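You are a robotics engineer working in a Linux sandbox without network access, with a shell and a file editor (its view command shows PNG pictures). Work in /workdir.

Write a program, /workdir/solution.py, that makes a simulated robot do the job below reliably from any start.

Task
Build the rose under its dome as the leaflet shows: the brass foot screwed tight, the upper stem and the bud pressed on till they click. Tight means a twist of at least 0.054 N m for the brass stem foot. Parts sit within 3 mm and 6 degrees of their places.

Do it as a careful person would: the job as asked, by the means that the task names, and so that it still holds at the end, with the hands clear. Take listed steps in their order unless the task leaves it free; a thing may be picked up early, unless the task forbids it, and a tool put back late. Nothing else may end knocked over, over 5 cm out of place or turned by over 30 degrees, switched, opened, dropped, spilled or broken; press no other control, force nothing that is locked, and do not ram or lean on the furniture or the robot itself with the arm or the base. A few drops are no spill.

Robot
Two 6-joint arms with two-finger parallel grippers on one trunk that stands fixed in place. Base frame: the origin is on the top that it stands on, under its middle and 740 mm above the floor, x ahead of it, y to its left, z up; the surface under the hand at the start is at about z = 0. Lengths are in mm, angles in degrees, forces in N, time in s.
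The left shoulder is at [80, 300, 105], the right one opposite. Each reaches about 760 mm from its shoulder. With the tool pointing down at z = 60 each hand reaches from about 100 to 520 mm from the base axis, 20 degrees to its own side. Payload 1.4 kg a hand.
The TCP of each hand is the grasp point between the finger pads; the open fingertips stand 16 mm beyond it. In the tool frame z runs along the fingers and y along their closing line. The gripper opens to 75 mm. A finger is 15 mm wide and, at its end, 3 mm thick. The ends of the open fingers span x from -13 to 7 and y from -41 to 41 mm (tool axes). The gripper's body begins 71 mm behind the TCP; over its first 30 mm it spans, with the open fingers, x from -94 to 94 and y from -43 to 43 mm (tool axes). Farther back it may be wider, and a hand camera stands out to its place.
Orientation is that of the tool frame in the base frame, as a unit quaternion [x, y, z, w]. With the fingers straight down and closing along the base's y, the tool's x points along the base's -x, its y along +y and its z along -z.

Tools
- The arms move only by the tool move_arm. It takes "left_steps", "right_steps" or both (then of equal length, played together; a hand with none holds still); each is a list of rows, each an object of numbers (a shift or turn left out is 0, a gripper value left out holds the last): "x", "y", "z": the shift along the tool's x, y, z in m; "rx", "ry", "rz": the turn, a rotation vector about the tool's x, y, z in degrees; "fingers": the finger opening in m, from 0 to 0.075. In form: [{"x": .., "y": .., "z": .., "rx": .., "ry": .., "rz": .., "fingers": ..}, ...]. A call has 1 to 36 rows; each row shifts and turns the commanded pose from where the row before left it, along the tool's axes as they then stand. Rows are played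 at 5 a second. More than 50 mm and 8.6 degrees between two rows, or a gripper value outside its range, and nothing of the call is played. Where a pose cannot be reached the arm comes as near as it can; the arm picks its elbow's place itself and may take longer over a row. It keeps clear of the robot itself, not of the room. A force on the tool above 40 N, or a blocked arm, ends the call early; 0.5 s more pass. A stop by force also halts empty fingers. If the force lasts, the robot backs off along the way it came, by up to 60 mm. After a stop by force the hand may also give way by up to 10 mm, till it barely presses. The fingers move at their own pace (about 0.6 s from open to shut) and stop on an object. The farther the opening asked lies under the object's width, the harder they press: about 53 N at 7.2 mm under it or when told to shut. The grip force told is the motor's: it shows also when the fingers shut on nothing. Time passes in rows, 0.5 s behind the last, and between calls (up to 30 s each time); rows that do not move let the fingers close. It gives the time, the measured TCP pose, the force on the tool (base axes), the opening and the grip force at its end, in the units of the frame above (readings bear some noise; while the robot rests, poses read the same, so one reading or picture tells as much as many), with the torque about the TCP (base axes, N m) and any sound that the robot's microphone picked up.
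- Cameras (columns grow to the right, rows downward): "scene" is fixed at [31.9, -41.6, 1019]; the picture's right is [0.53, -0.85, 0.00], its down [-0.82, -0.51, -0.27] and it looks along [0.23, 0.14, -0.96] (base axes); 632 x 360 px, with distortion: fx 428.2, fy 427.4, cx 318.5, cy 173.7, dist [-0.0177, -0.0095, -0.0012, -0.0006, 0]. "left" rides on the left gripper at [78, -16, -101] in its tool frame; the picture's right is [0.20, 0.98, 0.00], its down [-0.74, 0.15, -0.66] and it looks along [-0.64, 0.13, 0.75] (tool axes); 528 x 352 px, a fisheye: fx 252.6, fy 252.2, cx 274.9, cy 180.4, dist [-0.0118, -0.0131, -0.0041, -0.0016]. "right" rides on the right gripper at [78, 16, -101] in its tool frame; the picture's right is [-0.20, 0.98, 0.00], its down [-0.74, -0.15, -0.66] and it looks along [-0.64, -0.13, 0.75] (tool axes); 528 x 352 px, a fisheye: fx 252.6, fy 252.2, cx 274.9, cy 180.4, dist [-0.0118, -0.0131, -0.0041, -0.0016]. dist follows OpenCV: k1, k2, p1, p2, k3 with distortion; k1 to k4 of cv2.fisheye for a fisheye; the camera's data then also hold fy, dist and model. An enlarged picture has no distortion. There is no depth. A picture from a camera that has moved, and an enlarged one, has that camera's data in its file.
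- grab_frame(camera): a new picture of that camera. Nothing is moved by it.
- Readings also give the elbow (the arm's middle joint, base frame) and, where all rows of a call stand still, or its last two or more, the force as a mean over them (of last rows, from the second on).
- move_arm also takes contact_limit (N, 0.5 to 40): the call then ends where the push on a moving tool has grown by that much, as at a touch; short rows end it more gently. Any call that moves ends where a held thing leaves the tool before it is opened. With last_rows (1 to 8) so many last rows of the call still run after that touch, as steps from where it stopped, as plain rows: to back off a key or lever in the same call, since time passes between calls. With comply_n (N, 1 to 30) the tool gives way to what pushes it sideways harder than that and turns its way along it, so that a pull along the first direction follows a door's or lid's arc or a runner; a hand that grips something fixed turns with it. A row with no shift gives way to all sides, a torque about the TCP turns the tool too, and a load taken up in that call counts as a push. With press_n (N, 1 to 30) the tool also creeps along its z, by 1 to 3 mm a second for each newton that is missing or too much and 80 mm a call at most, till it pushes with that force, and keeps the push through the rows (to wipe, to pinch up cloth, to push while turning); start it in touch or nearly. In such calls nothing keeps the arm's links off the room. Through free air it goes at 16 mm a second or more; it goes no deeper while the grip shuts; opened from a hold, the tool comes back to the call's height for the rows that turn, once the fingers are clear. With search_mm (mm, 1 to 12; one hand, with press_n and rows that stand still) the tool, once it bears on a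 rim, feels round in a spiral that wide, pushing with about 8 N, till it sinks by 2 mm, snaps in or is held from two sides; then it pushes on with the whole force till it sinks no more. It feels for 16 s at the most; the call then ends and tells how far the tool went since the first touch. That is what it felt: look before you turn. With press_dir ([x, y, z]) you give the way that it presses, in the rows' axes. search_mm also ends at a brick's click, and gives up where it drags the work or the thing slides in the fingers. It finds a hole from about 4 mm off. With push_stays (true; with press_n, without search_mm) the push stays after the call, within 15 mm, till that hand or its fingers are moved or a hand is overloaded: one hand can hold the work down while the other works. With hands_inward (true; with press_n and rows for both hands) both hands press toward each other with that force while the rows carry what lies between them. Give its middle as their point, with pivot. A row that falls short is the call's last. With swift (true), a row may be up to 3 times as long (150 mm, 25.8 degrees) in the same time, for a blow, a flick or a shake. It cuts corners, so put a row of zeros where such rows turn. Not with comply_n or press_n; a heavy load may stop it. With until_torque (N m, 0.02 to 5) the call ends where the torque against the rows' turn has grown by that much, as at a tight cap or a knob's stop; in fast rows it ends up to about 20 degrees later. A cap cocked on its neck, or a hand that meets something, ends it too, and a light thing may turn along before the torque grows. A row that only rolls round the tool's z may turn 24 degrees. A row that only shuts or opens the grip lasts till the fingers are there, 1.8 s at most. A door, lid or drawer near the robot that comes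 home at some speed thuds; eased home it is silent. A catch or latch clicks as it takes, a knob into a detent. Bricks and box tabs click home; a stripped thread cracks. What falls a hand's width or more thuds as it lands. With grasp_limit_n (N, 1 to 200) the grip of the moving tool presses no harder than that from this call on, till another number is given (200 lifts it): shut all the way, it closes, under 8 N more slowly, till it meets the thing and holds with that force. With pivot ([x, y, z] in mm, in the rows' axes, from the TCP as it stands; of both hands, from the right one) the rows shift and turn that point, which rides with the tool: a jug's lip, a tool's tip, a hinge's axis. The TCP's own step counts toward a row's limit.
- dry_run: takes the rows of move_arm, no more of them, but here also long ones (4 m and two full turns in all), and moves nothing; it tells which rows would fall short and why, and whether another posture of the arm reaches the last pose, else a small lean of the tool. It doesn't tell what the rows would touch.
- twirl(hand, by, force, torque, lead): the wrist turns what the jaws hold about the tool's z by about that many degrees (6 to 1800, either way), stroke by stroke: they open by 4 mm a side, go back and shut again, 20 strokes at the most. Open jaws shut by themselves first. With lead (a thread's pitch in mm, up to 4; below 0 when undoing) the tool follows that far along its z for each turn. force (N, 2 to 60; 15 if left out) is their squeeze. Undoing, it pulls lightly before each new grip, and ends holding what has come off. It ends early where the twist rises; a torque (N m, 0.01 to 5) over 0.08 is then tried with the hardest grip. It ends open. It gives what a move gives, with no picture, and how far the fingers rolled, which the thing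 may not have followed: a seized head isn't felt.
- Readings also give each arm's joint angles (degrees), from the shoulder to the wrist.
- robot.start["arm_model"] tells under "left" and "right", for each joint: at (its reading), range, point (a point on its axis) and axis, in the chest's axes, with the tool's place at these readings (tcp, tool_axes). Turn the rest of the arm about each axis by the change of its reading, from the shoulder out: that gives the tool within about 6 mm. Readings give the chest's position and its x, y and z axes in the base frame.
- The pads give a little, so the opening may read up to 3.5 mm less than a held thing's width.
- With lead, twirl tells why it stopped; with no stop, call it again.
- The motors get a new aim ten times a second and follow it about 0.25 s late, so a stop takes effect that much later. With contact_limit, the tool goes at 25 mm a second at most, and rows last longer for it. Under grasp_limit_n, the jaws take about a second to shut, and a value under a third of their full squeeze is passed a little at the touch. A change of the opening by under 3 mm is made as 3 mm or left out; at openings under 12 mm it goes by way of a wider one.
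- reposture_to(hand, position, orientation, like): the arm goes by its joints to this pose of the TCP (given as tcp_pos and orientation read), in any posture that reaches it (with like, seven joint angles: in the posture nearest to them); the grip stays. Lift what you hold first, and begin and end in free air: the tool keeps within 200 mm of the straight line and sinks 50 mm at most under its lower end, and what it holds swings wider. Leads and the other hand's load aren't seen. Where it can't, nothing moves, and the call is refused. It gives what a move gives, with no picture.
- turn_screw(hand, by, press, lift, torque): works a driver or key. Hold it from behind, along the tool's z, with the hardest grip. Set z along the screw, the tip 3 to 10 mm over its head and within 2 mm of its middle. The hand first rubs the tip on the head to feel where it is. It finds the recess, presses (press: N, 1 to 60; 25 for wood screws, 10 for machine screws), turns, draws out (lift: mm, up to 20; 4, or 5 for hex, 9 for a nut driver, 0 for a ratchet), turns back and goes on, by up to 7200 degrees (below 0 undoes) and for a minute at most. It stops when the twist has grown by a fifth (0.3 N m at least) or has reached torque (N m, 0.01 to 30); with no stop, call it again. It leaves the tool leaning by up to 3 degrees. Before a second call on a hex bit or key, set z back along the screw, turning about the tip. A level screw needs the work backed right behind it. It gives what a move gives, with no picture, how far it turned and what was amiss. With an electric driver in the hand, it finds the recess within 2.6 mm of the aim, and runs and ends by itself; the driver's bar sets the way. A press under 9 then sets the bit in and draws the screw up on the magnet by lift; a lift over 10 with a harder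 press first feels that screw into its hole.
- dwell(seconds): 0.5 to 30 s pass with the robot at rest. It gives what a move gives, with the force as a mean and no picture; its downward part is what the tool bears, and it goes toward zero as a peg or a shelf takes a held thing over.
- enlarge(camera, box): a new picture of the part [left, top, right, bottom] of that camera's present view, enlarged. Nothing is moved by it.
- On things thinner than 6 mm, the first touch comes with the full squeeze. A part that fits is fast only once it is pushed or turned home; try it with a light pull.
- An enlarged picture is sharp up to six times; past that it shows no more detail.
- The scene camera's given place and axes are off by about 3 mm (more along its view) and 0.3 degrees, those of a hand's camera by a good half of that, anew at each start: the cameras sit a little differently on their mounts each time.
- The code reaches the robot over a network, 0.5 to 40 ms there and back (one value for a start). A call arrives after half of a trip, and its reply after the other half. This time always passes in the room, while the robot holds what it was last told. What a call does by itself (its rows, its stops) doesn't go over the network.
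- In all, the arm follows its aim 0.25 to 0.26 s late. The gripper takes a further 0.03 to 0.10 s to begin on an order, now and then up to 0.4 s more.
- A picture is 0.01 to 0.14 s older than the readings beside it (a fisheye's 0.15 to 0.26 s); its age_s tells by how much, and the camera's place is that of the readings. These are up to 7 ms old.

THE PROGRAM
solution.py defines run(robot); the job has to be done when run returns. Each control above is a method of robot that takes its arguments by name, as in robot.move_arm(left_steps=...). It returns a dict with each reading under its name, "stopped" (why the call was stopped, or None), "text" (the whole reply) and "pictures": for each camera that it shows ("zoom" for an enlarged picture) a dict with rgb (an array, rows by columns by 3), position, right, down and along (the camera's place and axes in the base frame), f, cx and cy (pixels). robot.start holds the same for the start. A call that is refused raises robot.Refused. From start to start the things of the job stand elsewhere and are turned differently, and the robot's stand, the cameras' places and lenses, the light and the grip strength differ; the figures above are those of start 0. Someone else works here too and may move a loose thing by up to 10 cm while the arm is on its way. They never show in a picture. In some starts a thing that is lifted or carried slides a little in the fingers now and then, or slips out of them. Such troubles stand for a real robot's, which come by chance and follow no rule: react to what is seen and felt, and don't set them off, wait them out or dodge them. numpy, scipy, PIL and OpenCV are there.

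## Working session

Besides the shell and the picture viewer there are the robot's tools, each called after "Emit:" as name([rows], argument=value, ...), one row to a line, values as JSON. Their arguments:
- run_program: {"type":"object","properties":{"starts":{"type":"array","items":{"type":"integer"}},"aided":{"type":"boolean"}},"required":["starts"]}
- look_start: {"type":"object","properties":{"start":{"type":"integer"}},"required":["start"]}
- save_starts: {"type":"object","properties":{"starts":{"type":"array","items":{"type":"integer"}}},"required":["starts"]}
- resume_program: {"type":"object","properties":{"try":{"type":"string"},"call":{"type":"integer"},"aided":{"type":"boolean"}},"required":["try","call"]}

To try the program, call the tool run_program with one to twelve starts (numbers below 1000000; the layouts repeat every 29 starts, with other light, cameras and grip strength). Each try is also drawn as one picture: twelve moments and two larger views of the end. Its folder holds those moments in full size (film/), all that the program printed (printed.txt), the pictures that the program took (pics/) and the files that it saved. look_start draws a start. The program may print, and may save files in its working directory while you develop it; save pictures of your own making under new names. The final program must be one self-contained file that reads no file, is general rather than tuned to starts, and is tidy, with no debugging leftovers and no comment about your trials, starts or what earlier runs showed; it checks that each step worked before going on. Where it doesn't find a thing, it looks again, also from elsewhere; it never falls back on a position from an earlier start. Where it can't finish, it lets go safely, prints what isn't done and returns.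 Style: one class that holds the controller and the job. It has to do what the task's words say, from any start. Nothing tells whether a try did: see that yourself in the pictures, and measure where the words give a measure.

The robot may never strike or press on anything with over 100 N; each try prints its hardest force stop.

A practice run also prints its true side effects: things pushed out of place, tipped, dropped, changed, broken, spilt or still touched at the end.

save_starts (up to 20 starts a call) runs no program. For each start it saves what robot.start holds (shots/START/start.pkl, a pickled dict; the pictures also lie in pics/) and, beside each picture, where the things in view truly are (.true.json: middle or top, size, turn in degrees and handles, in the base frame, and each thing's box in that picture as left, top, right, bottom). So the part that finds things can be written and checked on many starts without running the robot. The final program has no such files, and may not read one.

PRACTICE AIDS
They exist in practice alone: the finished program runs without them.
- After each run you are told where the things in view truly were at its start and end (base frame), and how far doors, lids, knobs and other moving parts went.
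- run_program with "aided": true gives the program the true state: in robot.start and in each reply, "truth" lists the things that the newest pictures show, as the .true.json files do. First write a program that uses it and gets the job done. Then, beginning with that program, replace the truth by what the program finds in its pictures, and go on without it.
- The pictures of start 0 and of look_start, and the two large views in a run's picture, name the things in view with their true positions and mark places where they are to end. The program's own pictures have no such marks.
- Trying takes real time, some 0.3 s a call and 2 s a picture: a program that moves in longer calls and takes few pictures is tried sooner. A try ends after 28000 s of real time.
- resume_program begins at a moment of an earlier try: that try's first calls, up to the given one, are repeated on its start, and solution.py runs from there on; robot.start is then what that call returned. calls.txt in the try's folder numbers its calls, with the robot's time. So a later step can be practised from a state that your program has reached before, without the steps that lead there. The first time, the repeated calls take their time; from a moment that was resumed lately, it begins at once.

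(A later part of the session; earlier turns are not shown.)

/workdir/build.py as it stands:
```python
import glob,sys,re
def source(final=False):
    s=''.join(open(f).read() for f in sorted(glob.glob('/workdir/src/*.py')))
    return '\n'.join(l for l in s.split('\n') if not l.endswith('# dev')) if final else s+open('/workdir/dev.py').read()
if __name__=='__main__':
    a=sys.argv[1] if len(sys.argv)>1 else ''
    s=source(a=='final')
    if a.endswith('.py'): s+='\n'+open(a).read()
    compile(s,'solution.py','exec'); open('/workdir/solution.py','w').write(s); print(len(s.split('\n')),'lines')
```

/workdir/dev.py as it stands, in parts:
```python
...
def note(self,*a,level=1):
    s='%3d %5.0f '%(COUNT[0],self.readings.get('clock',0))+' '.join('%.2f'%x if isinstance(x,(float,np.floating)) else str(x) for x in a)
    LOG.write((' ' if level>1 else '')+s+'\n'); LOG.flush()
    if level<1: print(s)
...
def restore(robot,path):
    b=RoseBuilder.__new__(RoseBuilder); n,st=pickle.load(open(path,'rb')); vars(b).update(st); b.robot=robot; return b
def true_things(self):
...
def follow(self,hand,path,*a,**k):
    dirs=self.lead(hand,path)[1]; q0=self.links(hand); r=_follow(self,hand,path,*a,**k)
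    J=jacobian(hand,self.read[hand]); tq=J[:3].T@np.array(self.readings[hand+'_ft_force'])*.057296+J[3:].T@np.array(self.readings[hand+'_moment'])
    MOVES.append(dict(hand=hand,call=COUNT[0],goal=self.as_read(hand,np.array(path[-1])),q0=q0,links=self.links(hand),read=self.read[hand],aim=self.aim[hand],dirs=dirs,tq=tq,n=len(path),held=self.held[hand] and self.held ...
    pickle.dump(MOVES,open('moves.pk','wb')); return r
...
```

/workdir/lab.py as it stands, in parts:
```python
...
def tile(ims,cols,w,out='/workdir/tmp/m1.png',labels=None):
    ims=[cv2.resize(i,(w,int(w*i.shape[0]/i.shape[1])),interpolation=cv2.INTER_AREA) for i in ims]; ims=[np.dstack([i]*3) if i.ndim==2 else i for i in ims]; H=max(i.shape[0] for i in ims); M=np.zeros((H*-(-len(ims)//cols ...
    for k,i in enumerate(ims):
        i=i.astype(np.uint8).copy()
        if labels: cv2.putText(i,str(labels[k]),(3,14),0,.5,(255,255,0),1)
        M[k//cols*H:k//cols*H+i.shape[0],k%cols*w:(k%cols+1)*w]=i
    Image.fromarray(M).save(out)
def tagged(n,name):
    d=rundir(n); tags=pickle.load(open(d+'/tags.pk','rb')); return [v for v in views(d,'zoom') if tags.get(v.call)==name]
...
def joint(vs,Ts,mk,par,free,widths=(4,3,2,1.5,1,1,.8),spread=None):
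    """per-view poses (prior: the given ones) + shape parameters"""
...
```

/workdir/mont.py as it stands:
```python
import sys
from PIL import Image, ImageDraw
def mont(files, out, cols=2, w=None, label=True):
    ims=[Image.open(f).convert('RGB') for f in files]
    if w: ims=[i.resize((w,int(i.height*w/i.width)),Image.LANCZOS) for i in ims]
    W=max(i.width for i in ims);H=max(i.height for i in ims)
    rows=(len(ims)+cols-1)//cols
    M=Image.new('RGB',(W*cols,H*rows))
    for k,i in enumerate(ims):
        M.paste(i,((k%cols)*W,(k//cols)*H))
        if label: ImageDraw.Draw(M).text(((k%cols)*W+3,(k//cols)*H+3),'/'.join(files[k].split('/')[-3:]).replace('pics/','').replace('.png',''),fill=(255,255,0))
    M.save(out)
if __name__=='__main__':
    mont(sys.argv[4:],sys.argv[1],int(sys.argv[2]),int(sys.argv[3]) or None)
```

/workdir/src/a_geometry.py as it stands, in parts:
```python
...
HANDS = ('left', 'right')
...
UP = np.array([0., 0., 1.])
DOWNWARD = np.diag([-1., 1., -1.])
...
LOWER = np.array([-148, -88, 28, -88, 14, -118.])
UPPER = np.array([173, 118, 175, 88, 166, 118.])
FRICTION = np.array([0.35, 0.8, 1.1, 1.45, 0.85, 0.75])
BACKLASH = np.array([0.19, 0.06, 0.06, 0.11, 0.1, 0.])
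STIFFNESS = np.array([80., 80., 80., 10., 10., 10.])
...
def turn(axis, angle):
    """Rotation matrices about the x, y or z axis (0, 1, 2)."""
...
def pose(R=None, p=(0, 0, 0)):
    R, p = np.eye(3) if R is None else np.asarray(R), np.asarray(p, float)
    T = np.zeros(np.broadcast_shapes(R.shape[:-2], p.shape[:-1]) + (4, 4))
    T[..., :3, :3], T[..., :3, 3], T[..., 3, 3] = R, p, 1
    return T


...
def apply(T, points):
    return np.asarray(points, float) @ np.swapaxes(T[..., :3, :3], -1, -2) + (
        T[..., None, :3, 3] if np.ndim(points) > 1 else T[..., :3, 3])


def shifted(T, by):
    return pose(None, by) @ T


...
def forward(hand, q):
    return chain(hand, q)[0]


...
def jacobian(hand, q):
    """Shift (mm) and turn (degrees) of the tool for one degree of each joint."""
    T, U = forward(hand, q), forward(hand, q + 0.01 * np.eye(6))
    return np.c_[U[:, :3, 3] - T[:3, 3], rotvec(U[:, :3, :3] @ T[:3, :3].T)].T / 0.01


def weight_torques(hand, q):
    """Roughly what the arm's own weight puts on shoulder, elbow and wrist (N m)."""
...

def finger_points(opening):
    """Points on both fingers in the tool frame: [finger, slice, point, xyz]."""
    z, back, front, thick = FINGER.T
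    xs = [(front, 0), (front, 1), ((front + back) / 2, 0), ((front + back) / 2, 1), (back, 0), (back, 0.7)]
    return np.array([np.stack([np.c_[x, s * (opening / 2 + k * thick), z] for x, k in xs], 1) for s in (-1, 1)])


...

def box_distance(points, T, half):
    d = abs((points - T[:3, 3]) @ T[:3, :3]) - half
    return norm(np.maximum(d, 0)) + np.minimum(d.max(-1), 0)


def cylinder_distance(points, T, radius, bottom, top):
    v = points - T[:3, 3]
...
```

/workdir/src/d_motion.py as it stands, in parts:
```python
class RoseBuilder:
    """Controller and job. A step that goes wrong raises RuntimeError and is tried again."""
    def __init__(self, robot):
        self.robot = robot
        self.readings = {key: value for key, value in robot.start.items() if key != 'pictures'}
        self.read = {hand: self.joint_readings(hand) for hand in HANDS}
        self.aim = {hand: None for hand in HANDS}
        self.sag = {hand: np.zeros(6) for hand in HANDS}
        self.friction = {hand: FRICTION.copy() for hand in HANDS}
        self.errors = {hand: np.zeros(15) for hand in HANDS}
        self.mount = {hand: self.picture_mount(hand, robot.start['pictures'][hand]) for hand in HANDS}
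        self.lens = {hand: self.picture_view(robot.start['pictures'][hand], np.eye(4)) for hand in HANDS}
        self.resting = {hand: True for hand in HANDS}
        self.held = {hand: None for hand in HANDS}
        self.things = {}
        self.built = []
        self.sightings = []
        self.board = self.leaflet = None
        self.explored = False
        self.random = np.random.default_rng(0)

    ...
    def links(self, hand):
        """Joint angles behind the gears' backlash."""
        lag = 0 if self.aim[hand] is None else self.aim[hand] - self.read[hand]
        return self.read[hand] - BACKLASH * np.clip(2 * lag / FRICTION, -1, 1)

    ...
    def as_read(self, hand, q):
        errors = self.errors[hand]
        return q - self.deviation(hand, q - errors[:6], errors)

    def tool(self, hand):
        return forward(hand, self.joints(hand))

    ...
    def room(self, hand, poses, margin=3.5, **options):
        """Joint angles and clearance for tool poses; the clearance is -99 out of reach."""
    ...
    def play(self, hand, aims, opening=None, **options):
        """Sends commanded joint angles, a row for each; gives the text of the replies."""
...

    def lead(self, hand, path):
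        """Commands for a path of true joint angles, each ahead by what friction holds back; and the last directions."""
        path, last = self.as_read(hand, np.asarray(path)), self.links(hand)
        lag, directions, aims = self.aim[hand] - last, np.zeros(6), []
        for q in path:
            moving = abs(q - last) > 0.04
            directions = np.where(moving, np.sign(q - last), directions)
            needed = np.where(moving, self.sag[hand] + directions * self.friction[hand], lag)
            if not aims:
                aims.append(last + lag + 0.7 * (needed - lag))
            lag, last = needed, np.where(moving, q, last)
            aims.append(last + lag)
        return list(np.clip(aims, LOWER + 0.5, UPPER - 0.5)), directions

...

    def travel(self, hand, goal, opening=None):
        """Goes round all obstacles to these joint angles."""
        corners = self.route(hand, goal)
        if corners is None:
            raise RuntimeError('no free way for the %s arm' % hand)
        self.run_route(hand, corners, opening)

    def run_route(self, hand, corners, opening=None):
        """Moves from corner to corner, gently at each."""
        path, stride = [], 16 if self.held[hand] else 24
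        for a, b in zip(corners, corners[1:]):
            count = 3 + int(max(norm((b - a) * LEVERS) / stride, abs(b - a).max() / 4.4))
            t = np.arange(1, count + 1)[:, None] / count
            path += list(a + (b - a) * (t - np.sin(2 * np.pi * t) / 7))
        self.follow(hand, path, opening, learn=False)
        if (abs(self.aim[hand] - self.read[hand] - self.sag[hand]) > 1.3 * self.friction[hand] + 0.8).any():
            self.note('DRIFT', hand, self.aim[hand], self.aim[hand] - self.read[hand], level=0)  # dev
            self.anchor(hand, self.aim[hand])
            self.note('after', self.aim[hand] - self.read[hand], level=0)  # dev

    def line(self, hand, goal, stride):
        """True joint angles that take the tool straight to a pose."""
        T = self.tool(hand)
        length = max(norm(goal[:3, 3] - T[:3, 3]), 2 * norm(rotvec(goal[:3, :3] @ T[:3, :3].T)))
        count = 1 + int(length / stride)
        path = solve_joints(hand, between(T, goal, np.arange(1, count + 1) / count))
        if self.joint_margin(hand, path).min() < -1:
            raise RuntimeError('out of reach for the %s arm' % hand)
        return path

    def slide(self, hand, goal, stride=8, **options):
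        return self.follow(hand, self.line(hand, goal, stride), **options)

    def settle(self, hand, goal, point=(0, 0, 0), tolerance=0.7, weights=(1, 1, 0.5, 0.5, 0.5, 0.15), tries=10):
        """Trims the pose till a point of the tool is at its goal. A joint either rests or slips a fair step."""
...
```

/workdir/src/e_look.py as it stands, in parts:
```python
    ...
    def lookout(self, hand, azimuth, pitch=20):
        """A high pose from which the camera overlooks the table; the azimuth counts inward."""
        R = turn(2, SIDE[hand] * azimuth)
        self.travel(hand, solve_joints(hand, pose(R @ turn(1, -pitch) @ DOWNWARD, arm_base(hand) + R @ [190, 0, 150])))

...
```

View /workdir/tmp/m1.png

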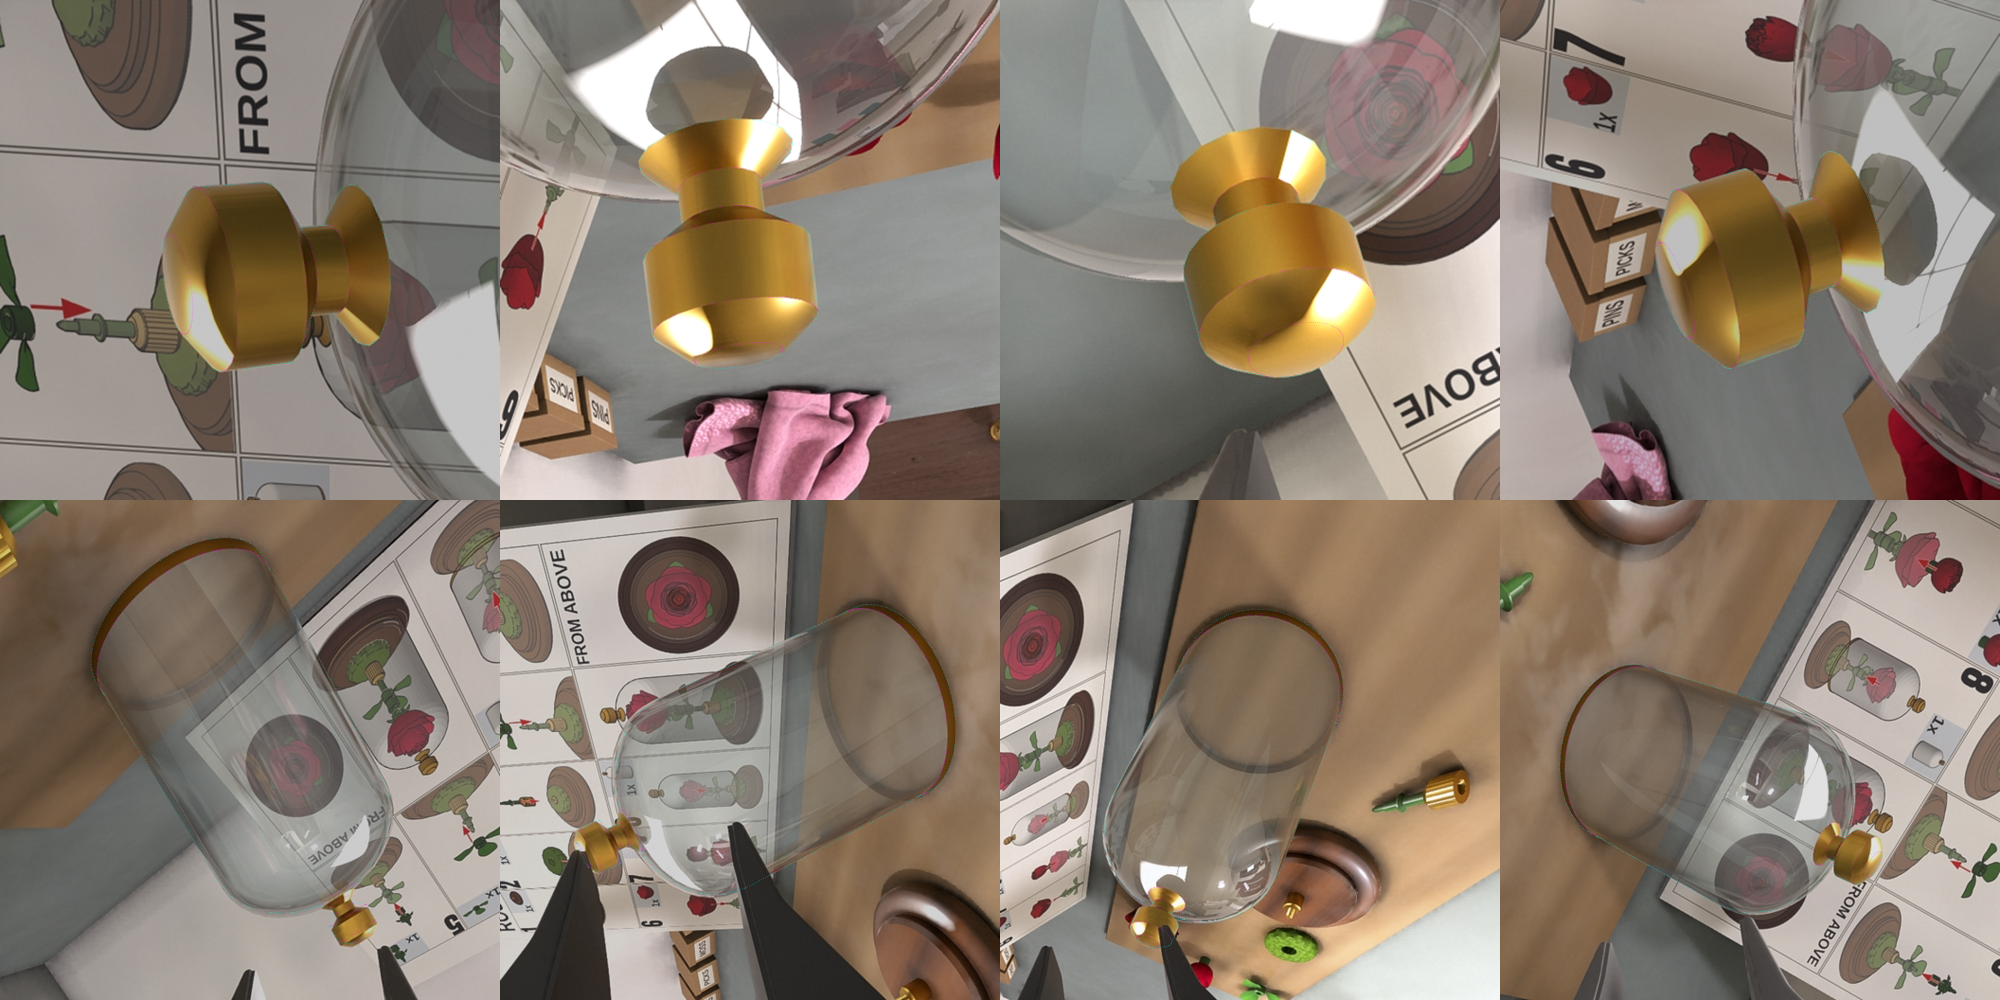

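View /workdir/tmp/m2.png

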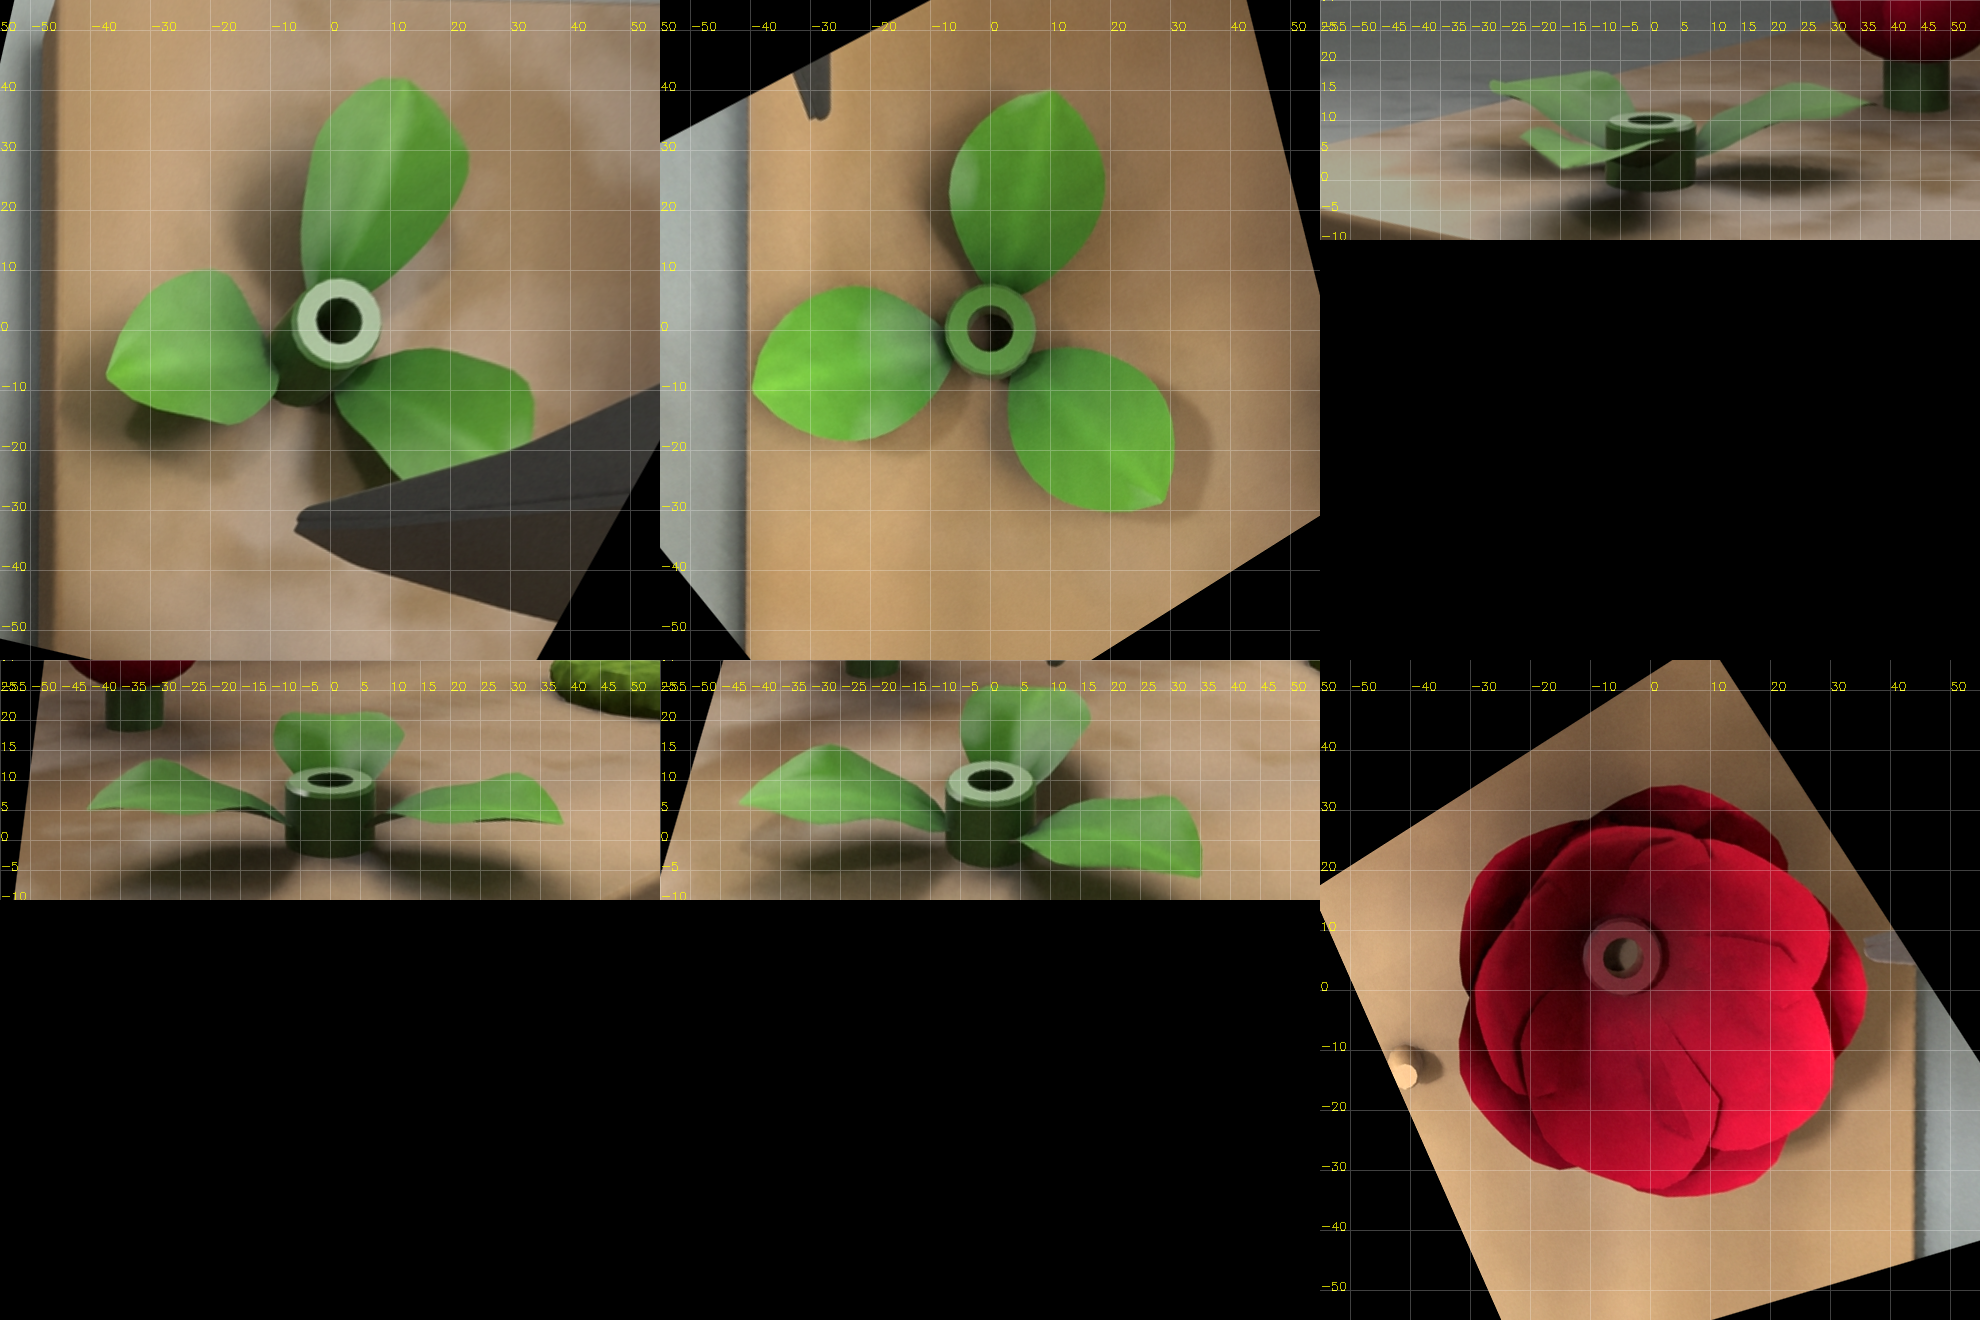

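```bash
cd /workdir
python mont.py tmp/m1.png 2 900 start0/pics/000_scene.png start0/pics/000_left.png start0/pics/000_right.png; ls shots | head -30; ls runs
```

```text
0
1
10
11
12
13
14
2
3
4
5
6
7
8
9
002_start0
003_start0
004_start0
005_start0
006_start0
007_start4
008_start4
008_start9
009_start0
010_start0
011_start0
012_start0
013_start0
013_start9
014_start9
015_start9
016_start9
017_start9
```

View /workdir/tmp/m1.png

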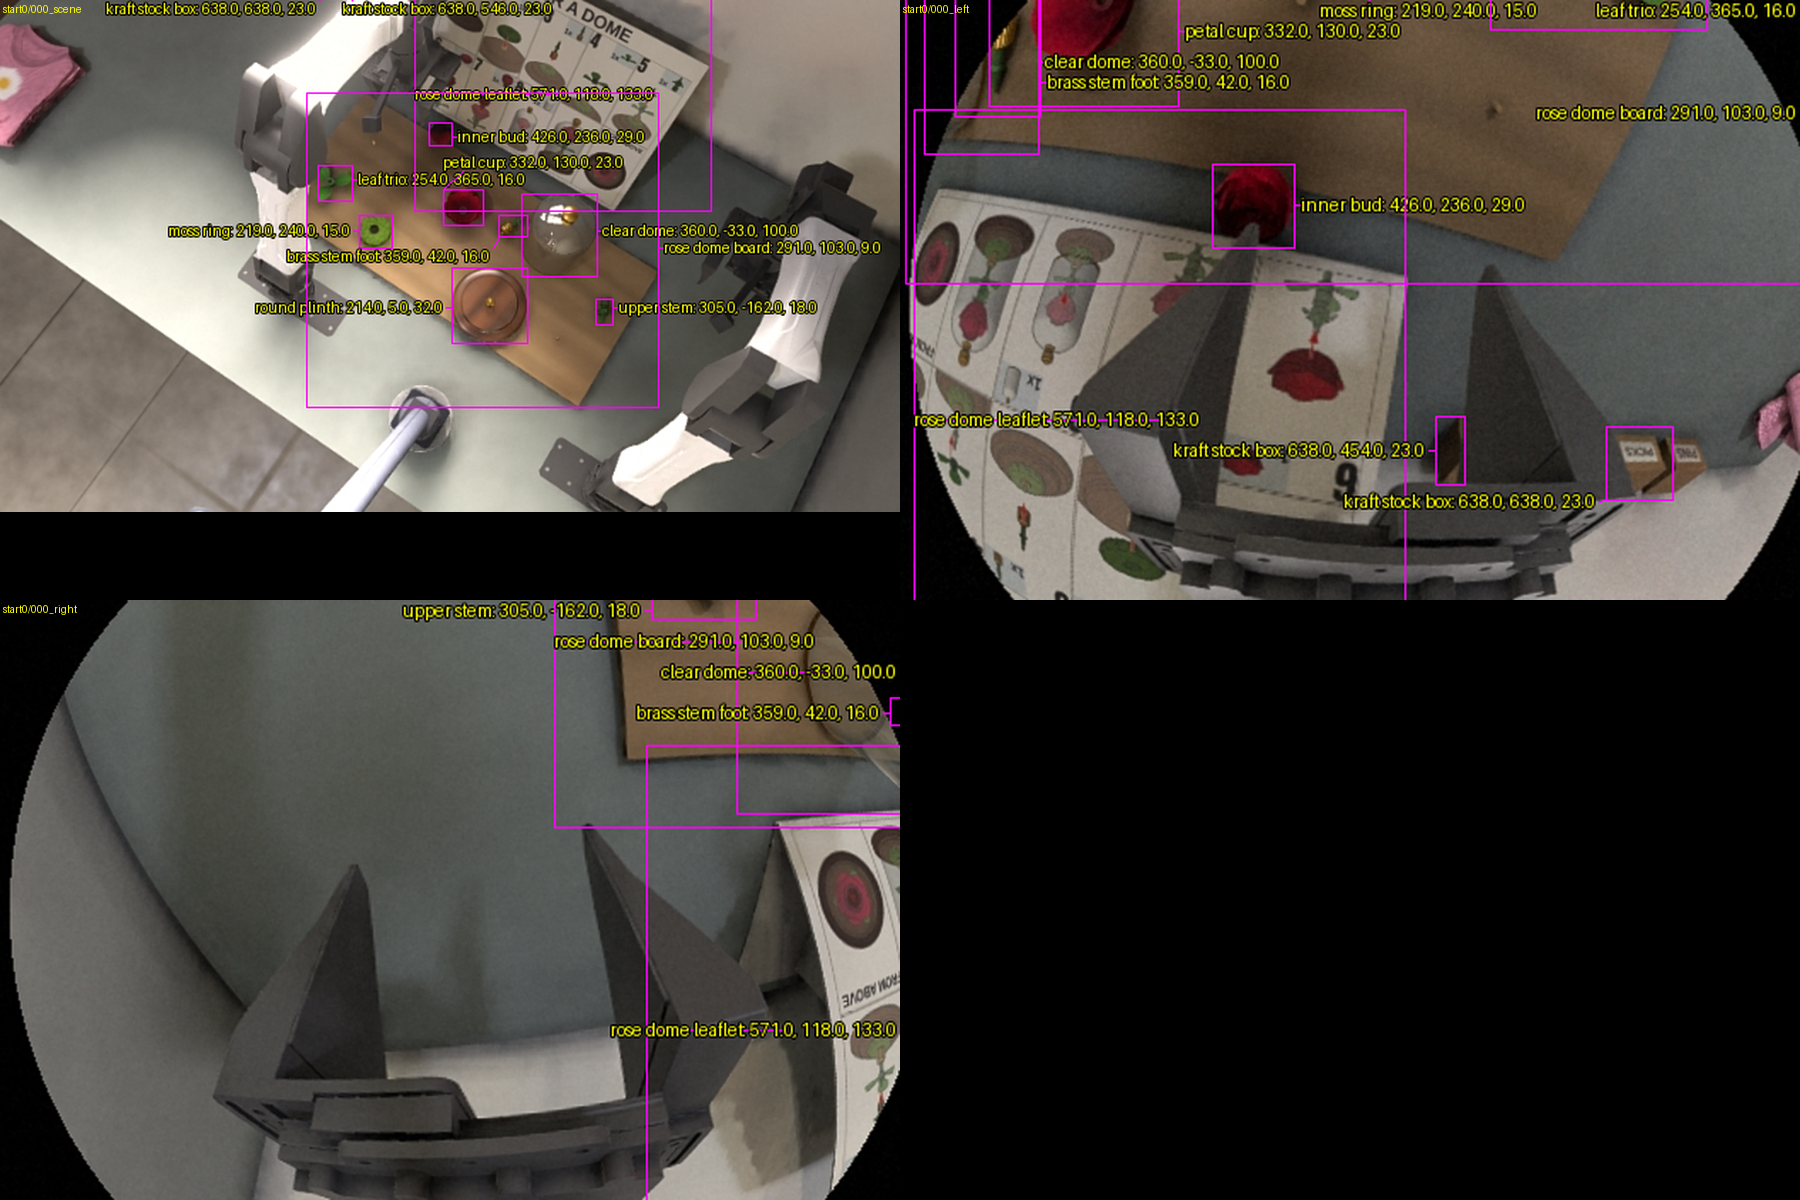

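```bash
cd /workdir; cat > src/b_parts.py <<'E'


AREA = ((60., 580.), (-520., 600.))
BOARD_TOP = 9.
BOARD_HALF = np.array([135., 310., BOARD_TOP])
LEAFLET_HALF = np.array([40., 225., 160.])


def part(title, profile, **details):
    """A part as a solid of revolution: (radius, height) from the middle of its foot to its top."""
    profile = np.array(profile, float)
    return SimpleNamespace(title=title, profile=profile, radius=profile[:, 0].max(), height=profile[:, 1].max(),
                           middle=profile[:, 1].max() / 2, **details)


SOCKET = [(0, 8), (2.8, 8), (2.8, 1.9), (4.7, 0), (7, 0), (7, 10.5)]

# hull: cylinders (radius, bottom, top). seat: height on the plinth. entry: how far above its seat it first
# meets what it goes on. grip: height on the part, depth along the fingers, width, opening and force.
PARTS = {
    'plinth': part('plinth', [
        (0, 0.5), (61.5, 0.5), (63, 2), (63, 9.8), (62.5, 11.4), (61.2, 12.9), (59.2, 14), (56.6, 14.7), (53.7, 15),
        (48, 15), (48, 19.9), (45.4, 23.1), (7.4, 23.1), (7.4, 35), (6.4, 36), (2.8, 36), (2.8, 43.4), (1.8, 45),
        (0, 45)], hull=[(63, 0, 15), (48, 15, 23), (8, 23, 45)], seat=0),
    'moss': part('moss ring', [(8.4, 0), (27.5, 0), (29, 4), (27.6, 9), (21.4, 11.8), (8.4, 12), (8.4, 0)],
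                 hull=[(29, 0, 12)], seat=23.1, entry=22, grip=(6, 13, 57, 72, 6), weight=0.1),
    'foot': part('brass foot', [
        (0, 8), (3.2, 8), (3.2, 2), (4.6, 0), (9.7, 0), (9.7, 15.5), (8.9, 15.5), (6, 19.1), (3.5, 19.1), (3.5, 33.1),
        (6.1, 35.1), (6.1, 36.2), (3.3, 36.2), (3.3, 46.7), (2.2, 46.7), (2.2, 53.2), (1, 56.1), (0, 56.1)],
        hull=[(10, 0, 19), (6, 19, 37), (3.5, 37, 56)], seat=36, entry=9, grip=(10, 10, 19, 34, 20), weight=0.3),
    'leaf': part('leaf trio', [(3.7, 0), (7.4, 0), (7.4, 9.4), (6.9, 10.1), (3.7, 10.1), (3.7, 0)],
                 hull=[(7.5, 0, 10), (41, 3, 14)], seat=72.2, entry=20, grip=(8, 13.5, 15, 22, 10), weight=0.05),
    'stem': part('upper stem', SOCKET + [
        (6.4, 11.1), (3.6, 11.1), (3.6, 15.1), (8.5, 19.1), (8.5, 28.3), (3.4, 28.3), (3.4, 34.8), (2.3, 34.8),
        (2.3, 41.1), (1.3, 43.6), (0, 43.6)],
        hull=[(8.5, 0, 28), (3.5, 28, 44)], seat=82.7, entry=9.5, grip=(24, 10, 17, 32, 30), weight=0.05),
    'cup': part('petal cup', [
        (3.7, 0), (9, 0), (16.8, 3), (22, 7), (26.9, 13), (30.4, 20), (32.5, 25), (31.5, 25), (23.9, 13), (13.8, 3),
        (7, 2), (7, 5.8), (3.7, 5.8), (3.7, 0)],
        hull=[(18, 0, 6), (30, 6, 27)], seat=111, entry=15.5, grip=(25, 6, 56, 75, 6), weight=0.1),
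    'bud': part('bud', SOCKET + [(12.1, 13), (15.9, 17), (17.8, 22), (19, 28), (18.2, 34.8), (12.8, 40), (0, 40)],
                hull=[(7, 0, 11), (19, 11, 41)], seat=117.5, entry=9, grip=(29, 9, 37, 54, 15), weight=0.15),
    'dome': part('dome', [
        (49.5, 0), (51.8, 0), (51.8, 4.8), (51.4, 4.8), (51.4, 114), (49.7, 124.4), (44.6, 133.9), (36.4, 142.1),
        (25.7, 148.4), (15.9, 151.8), (10.9, 152.9), (5.9, 157), (5.9, 162), (12, 166), (12, 176), (6.5, 180.4),
        (0, 181)], hull=[(53, 0, 134), (38, 134, 154), (12, 154, 181)], seat=15, entry=8,
        grip=(171, 6, 24, 44, 200), weight=1.),
}


def leaflet_pose(x, y, yaw):
    """The pose of a box behind the leaflet's face, from the middle of its lower edge."""
    return pose(turn(2, yaw) @ turn(1, 26.8), [x, y, 0]) @ pose(None, [LEAFLET_HALF[0], 0, LEAFLET_HALF[2] - 15])


def grasp_pose(name, tilt, spin=0.):
    """The tool in a part's frame; a positive tilt lowers the camera beside the part."""
    height, depth = PARTS[name].grip[:2]
    R = turn(2, spin) @ turn(1, -np.asarray(tilt, float)) @ DOWNWARD
    return pose(R, height * UP - R @ [1, 0, depth])
E
python - <<'E'
import re
p='/workdir/src/a_geometry.py'; s=open(p).read()
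s=s.replace("FRICTION = np.array([0.35, 0.8, 1.1, 1.45, 0.85, 0.75])\n","FRICTION = np.array([0.6, 0.6, 1.05, 1.3, 1., 0.8])\n")
s=s.replace("\n\n\n\n\ndef box_distance","\n\n\ndef box_distance")
s=s.replace('''def finger_points(opening):''','''def lag_terms(hand, q, directions):
    """What a joint's lag behind its command depends on: its direction, and the weight it bears."""
    load = weight_torques(hand, q) @ np.eye(6)[1:4]
    return np.stack([directions, directions * abs(load), load, np.ones(6)], -1)


def yielding(hand, q, force, point):
    """How far the commands must lead the joints for a point of the tool to push with a force."""
    J = jacobian(hand, q)
    lever = forward(hand, q)[:3, :3] @ point
    torques = np.degrees(J[:3].T @ force) / 1000 + J[3:].T @ np.cross(lever, force) / 1000
    return np.degrees(torques / STIFFNESS)


def finger_points(opening):''')
open(p,'w').write(s)
p='/workdir/src/d_motion.py'; s=open(p).read()
s=s.replace('''        self.sag = {hand: np.zeros(6) for hand in HANDS}
        self.friction = {hand: FRICTION.copy() for hand in HANDS}
''','''        self.drag = {hand: np.c_[FRICTION, 0.15 * np.eye(6)[1], -0.07 * np.eye(6)[1], np.zeros(6)] for hand in HANDS}
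        self.doubt = {hand: np.tile(np.diag([0.25, 0.04, 0.04, 0.1]) ** 2, (6, 1, 1)) for hand in HANDS}
''')
s=s.replace("        self.sightings = []\n","        self.sightings = []\n        self.spot = 0\n")
a=s.index("    def lead(self"); b=s.index("    def travel(self")
s=s[:a]+'''    def bias(self, hand, q, push=0.):
        """The lead that carries the load's weight and makes it push down."""
        if not self.held[hand]:
            return yielding(hand, q, -push * UP, np.array([0., 0., 16.]))
        name, grasp = self.held[hand]
        shape = PARTS[name]
        return (yielding(hand, q, shape.weight * UP, apply(grasp, [0, 0, shape.middle]))
                + yielding(hand, q, -push * UP, grasp[:3, 3]))

    def lead(self, hand, path, push=0.):
        """Commands for a path of true joint angles, each ahead by what friction holds back; and the last directions."""
        last = self.links(hand)
        lag, directions, aims = self.aim[hand] - last - self.biased[hand], np.zeros(6), []
        for true in path:
            q, bias = self.as_read(hand, true), self.bias(hand, true, push)
            moving = abs(q - last) > 0.04
            directions = np.where(moving, np.sign(q - last), directions)
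            needed = np.where(moving, (lag_terms(hand, q, directions) * self.drag[hand]).sum(1), lag)
            if not aims:
                aims.append(last + lag + 0.7 * (needed - lag) + (bias + self.biased[hand]) / 2)
            lag, last = needed, np.where(moving, q, last)
            aims.append(last + lag + bias)
        return list(np.clip(aims, LOWER + 0.5, UPPER - 0.5)), directions, bias

    def follow(self, hand, path, opening=None, learn=True, push=0.):
        """Moves through true joint angles, a row for each; in free air it learns how far the joints stay behind."""
        aims, directions, self.biased[hand] = self.lead(hand, path, push)
        text = self.play(hand, aims + aims[-1:], opening)
        if learn:
            terms = lag_terms(hand, self.links(hand), directions) * abs(directions)[:, None]
            lag = self.aim[hand] - self.links(hand) - self.biased[hand]
            surprise = np.clip(lag - (terms * self.drag[hand]).sum(1), -0.8, 0.8)
            P = self.doubt[hand] + np.diag([0.03, 0.003, 0.003, 0.03]) ** 2
            spread = np.einsum('jab,jb->ja', P, terms)
            gain = spread / ((spread * terms).sum(1) + (0.15 if len(path) < 6 else 0.3) ** 2)[:, None]
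            self.drag[hand] = self.drag[hand] + gain * surprise[:, None]
            self.doubt[hand] = P - gain[:, :, None] * spread[:, None]
        return text

'''+s[b:]
s=s.replace("        self.errors = {hand: np.zeros(15)","        self.biased = {hand: np.zeros(6) for hand in HANDS}\n        self.errors = {hand: np.zeros(15)")
a=s.index("        self.follow(hand, path, opening, learn=False)"); b=s.index("    def line(self")
s=s[:a]+"        self.follow(hand, path, opening)\n\n"+s[b:]
open(p,'w').write(s)
p='/workdir/dev.py'; s=open(p).read()
s=s.replace("b=RoseBuilder.__new__(RoseBuilder); n,st=pickle.load(open(path,'rb')); vars(b).update(st); b.robot=robot; return b",
"""n,st=pickle.load(open(path,'rb')); pm,pv=RoseBuilder.picture_mount,RoseBuilder.__dict__['picture_view']
    RoseBuilder.picture_mount=RoseBuilder.picture_view=lambda *a:None
    b=RoseBuilder(SimpleNamespace(start={**st['readings'],'pictures':dict(left=0,right=0)})); RoseBuilder.picture_mount,RoseBuilder.picture_view=pm,pv
    vars(b).update(st); b.robot=robot; COUNT[0]=n; return b""")
s=s.replace("dirs=self.lead(hand,path)[1]; q0","dirs=self.lead(hand,path)[1]; q0")
s=s.replace("n=len(path),","n=len(path),bias=self.biased[hand],drag=self.drag[hand],kw=k,")
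open(p,'w').write(s)
E
cat > x4.py <<'E'
def run(robot):
    b=restore(robot,'/workdir/runs/013_start9/cp_cal.pk'); rng=np.random.default_rng(1)
    try:
        for h in HANDS:
            for k in range(5):
                spin=np.arange(-180,180,10.); T=shifted(b.things['plinth'],[0,0,90+10*k])@grasp_pose('moss',12,spin)
                q,gap=b.room(h,T,margin=6); ok=np.flatnonzero(gap>15); i=rng.choice(ok)
                b.travel(h,q[i]); e0=b.tool(h)[:3,3]-T[i][:3,3]; c=COUNT[0]
                r=b.settle(h,T[i],np.array([0,0,16.]),tolerance=.5); e1=b.tool(h)[:3,3]-T[i][:3,3]; n=COUNT[0]-c
                es=[]
                for j in range(1,7):
                    G=shifted(T[i],[0,0,-3*j]); b.slide(h,G,2); es.append(b.tool(h)[:3,3]-G[:3,3])
                b.note(h,spin[i],'travel',e0,'settle',r,n,e1,'steps',np.round(np.array(es).T,1).tolist(),level=0)
            b.note(b.drag[h].T,level=0); b.lookout(h,0,30)
    except Exception: traceback.print_exc(file=sys.stdout)
E
python build.py x4.py
```

```text
1038 lines
```

Emit:
resume_program(try="013_start9", call=82)

```text
start 9: the program ran to its end; ended at 382 s after 112 calls; force stops 0; side effects: none; picture: runs/018_start9/film.png
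truly, at the start (base frame, mm): round plinth middle [310.0, 50.0, 32.0], turned -90.0 degrees; moss ring middle [269.0, 157.0, 15.0], turned -178.0 degrees; leaf trio middle [240.0, 292.0, 16.0], turned -165.0 degrees; petal cup middle [416.0, 207.0, 23.0], turned 75.0 degrees; clear dome middle [412.0, -85.0, 100.0], turned -90.0 degrees; brass stem foot middle [292.0, -71.0, 16.0], turned 132.0 degrees; upper stem middle [234.0, -138.0, 17.0], turned -164.0 degrees; inner bud middle [334.0, 282.0, 29.0], turned -89.0 degrees; rose dome board middle [340.0, 50.0, 9.0], turned -90.0 degrees; rose dome leaflet middle [607.0, 55.0, 133.0], turned -91.0 degrees; kraft stock box middle [688.0, 404.0, 23.0], turned -88.0 degrees; kraft stock box middle [688.0, 496.0, 23.0], turned -94.0 degrees; kraft stock box middle [688.0, 588.0, 23.0], turned -87.0 degrees
truly, at the end (base frame, mm): round plinth middle [310.0, 50.0, 32.0], turned -90.0 degrees; moss ring middle [269.0, 157.0, 15.0], turned -178.0 degrees; leaf trio middle [240.0, 292.0, 16.0], turned -165.0 degrees; petal cup middle [416.0, 207.0, 23.0], turned 75.0 degrees; clear dome middle [412.0, -85.0, 100.0], turned -90.0 degrees; brass stem foot middle [292.0, -71.0, 16.0], turned 132.0 degrees; upper stem middle [234.0, -138.0, 17.0], turned -164.0 degrees; inner bud middle [334.0, 282.0, 29.0], turned -89.0 degrees; rose dome board middle [340.0, 50.0, 9.0], turned -90.0 degrees; rose dome leaflet middle [607.0, 55.0, 133.0], turned -91.0 degrees
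 99   238 left -50.00 travel [ 0.28  1.04 -0.16] settle False 10 [-0.21  0.16  0.21] steps [[-1.0, -0.1, -0.7, 0.5, -0.5, -0.9], [0.1, -0.2, 0.1, 0.5, 0.5, 0.7], [2.5, 0.7, -1.0, 1.5, 0.8, -0.3]]
116   259 left -40.00 travel [-0.49  1.43 -2.72] settle False 10 [ 0.43 -1.09 -0.2 ] steps [[-0.4, -0.7, 0.0, 0.5, 1.1, 0.3], [-0.1, -0.4, -1.8, 0.1, -0.3, -0.6], [0.6, 0.2, 0.6, -0.4, 1.6, 1.9]]
123   270 left 0.00 travel [ 0.04 -0.04  0.15] settle True 0 [ 0.04 -0.04  0.15] steps [[0.4, -0.1, -0.2, 0.4, 0.3, 0.1], [-0.4, 0.3, -0.1, 0.6, 0.4, -0.2], [-0.2, -1.5, -0.7, -1.1, 0.1, -1.7]]
130   281 left 30.00 travel [-0.4  -0.13  0.37] settle True 0 [-0.4  -0.13  0.37] steps [[-0.6, -0.1, 0.2, 0.2, -0.1, -0.3], [0.4, 0.5, -0.5, 0.3, -0.4, 0.1], [-1.1, -0.2, 0.2, 0.1, 2.2, -1.6]]
142   303 left -100.00 travel [-0.18 -0.9  -0.79] settle True 4 [ 0.04 -0.32 -0.52] steps [[0.4, -0.1, 0.5, 0.4, -0.4, -0.3], [-1.0, -0.6, 0.5, 0.5, -0.2, -0.7], [0.3, -0.0, 0.8, -0.8, 0.8, 0.4]]
142   303 [[ 0.74  0.51  1.05  1.21  1.05  0.72]
 [ 0.    0.14  0.01 -0.    0.    0.  ]
 [ 0.   -0.04 -0.02  0.    0.    0.  ]
 [-0.14  0.08 -0.13  0.2  -0.11 -0.17]]
160   335 right 10.00 travel [ 2.2   1.8  -0.27] settle False 10 [0.93 1.27 1.9 ] steps [[0.3, -0.9, -0.4, -0.2, 0.4, 0.1], [-1.3, -0.4, 0.6, -0.3, -0.1, -0.8], [4.4, 2.5, 0.9, 0.7, 0.7, -1.7]]
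177   361 right 80.00 travel [ 0.95  0.67 -1.57] settle False 10 [ 0.29 -0.86  0.64] steps [[2.2, 0.6, 0.1, 0.1, 0.2, -0.5], [-1.0, 1.1, 0.9, 0.0, 0.0, 0.7], [2.7, 1.6, 1.2, 0.2, -0.1, 1.6]]
194   382 right 70.00 travel [0.97 2.49 0.93] settle False 10 [-0.2  -0.49  3.4 ] steps [[0.7, -0.5, -0.5, -0.3, -0.1, 1.3], [0.5, -1.2, -0.6, 0.2, 0.1, -0.1], [-0.7, -1.0, -0.3, -1.3, 0.8, 1.6]]
Traceback (most recent call last):
  File "solution.py", line 1029, in run
    q,gap=b.room(h,T,margin=6); ok=np.flatnonzero(gap>15); i=rng.choice(ok)
                                                             ~~~~~~~~~~^^^^
  File "numpy/random/_generator.pyx", line 869, in numpy.random._generator.Generator.choice
ValueError: a cannot be empty unless no samples are taken
```

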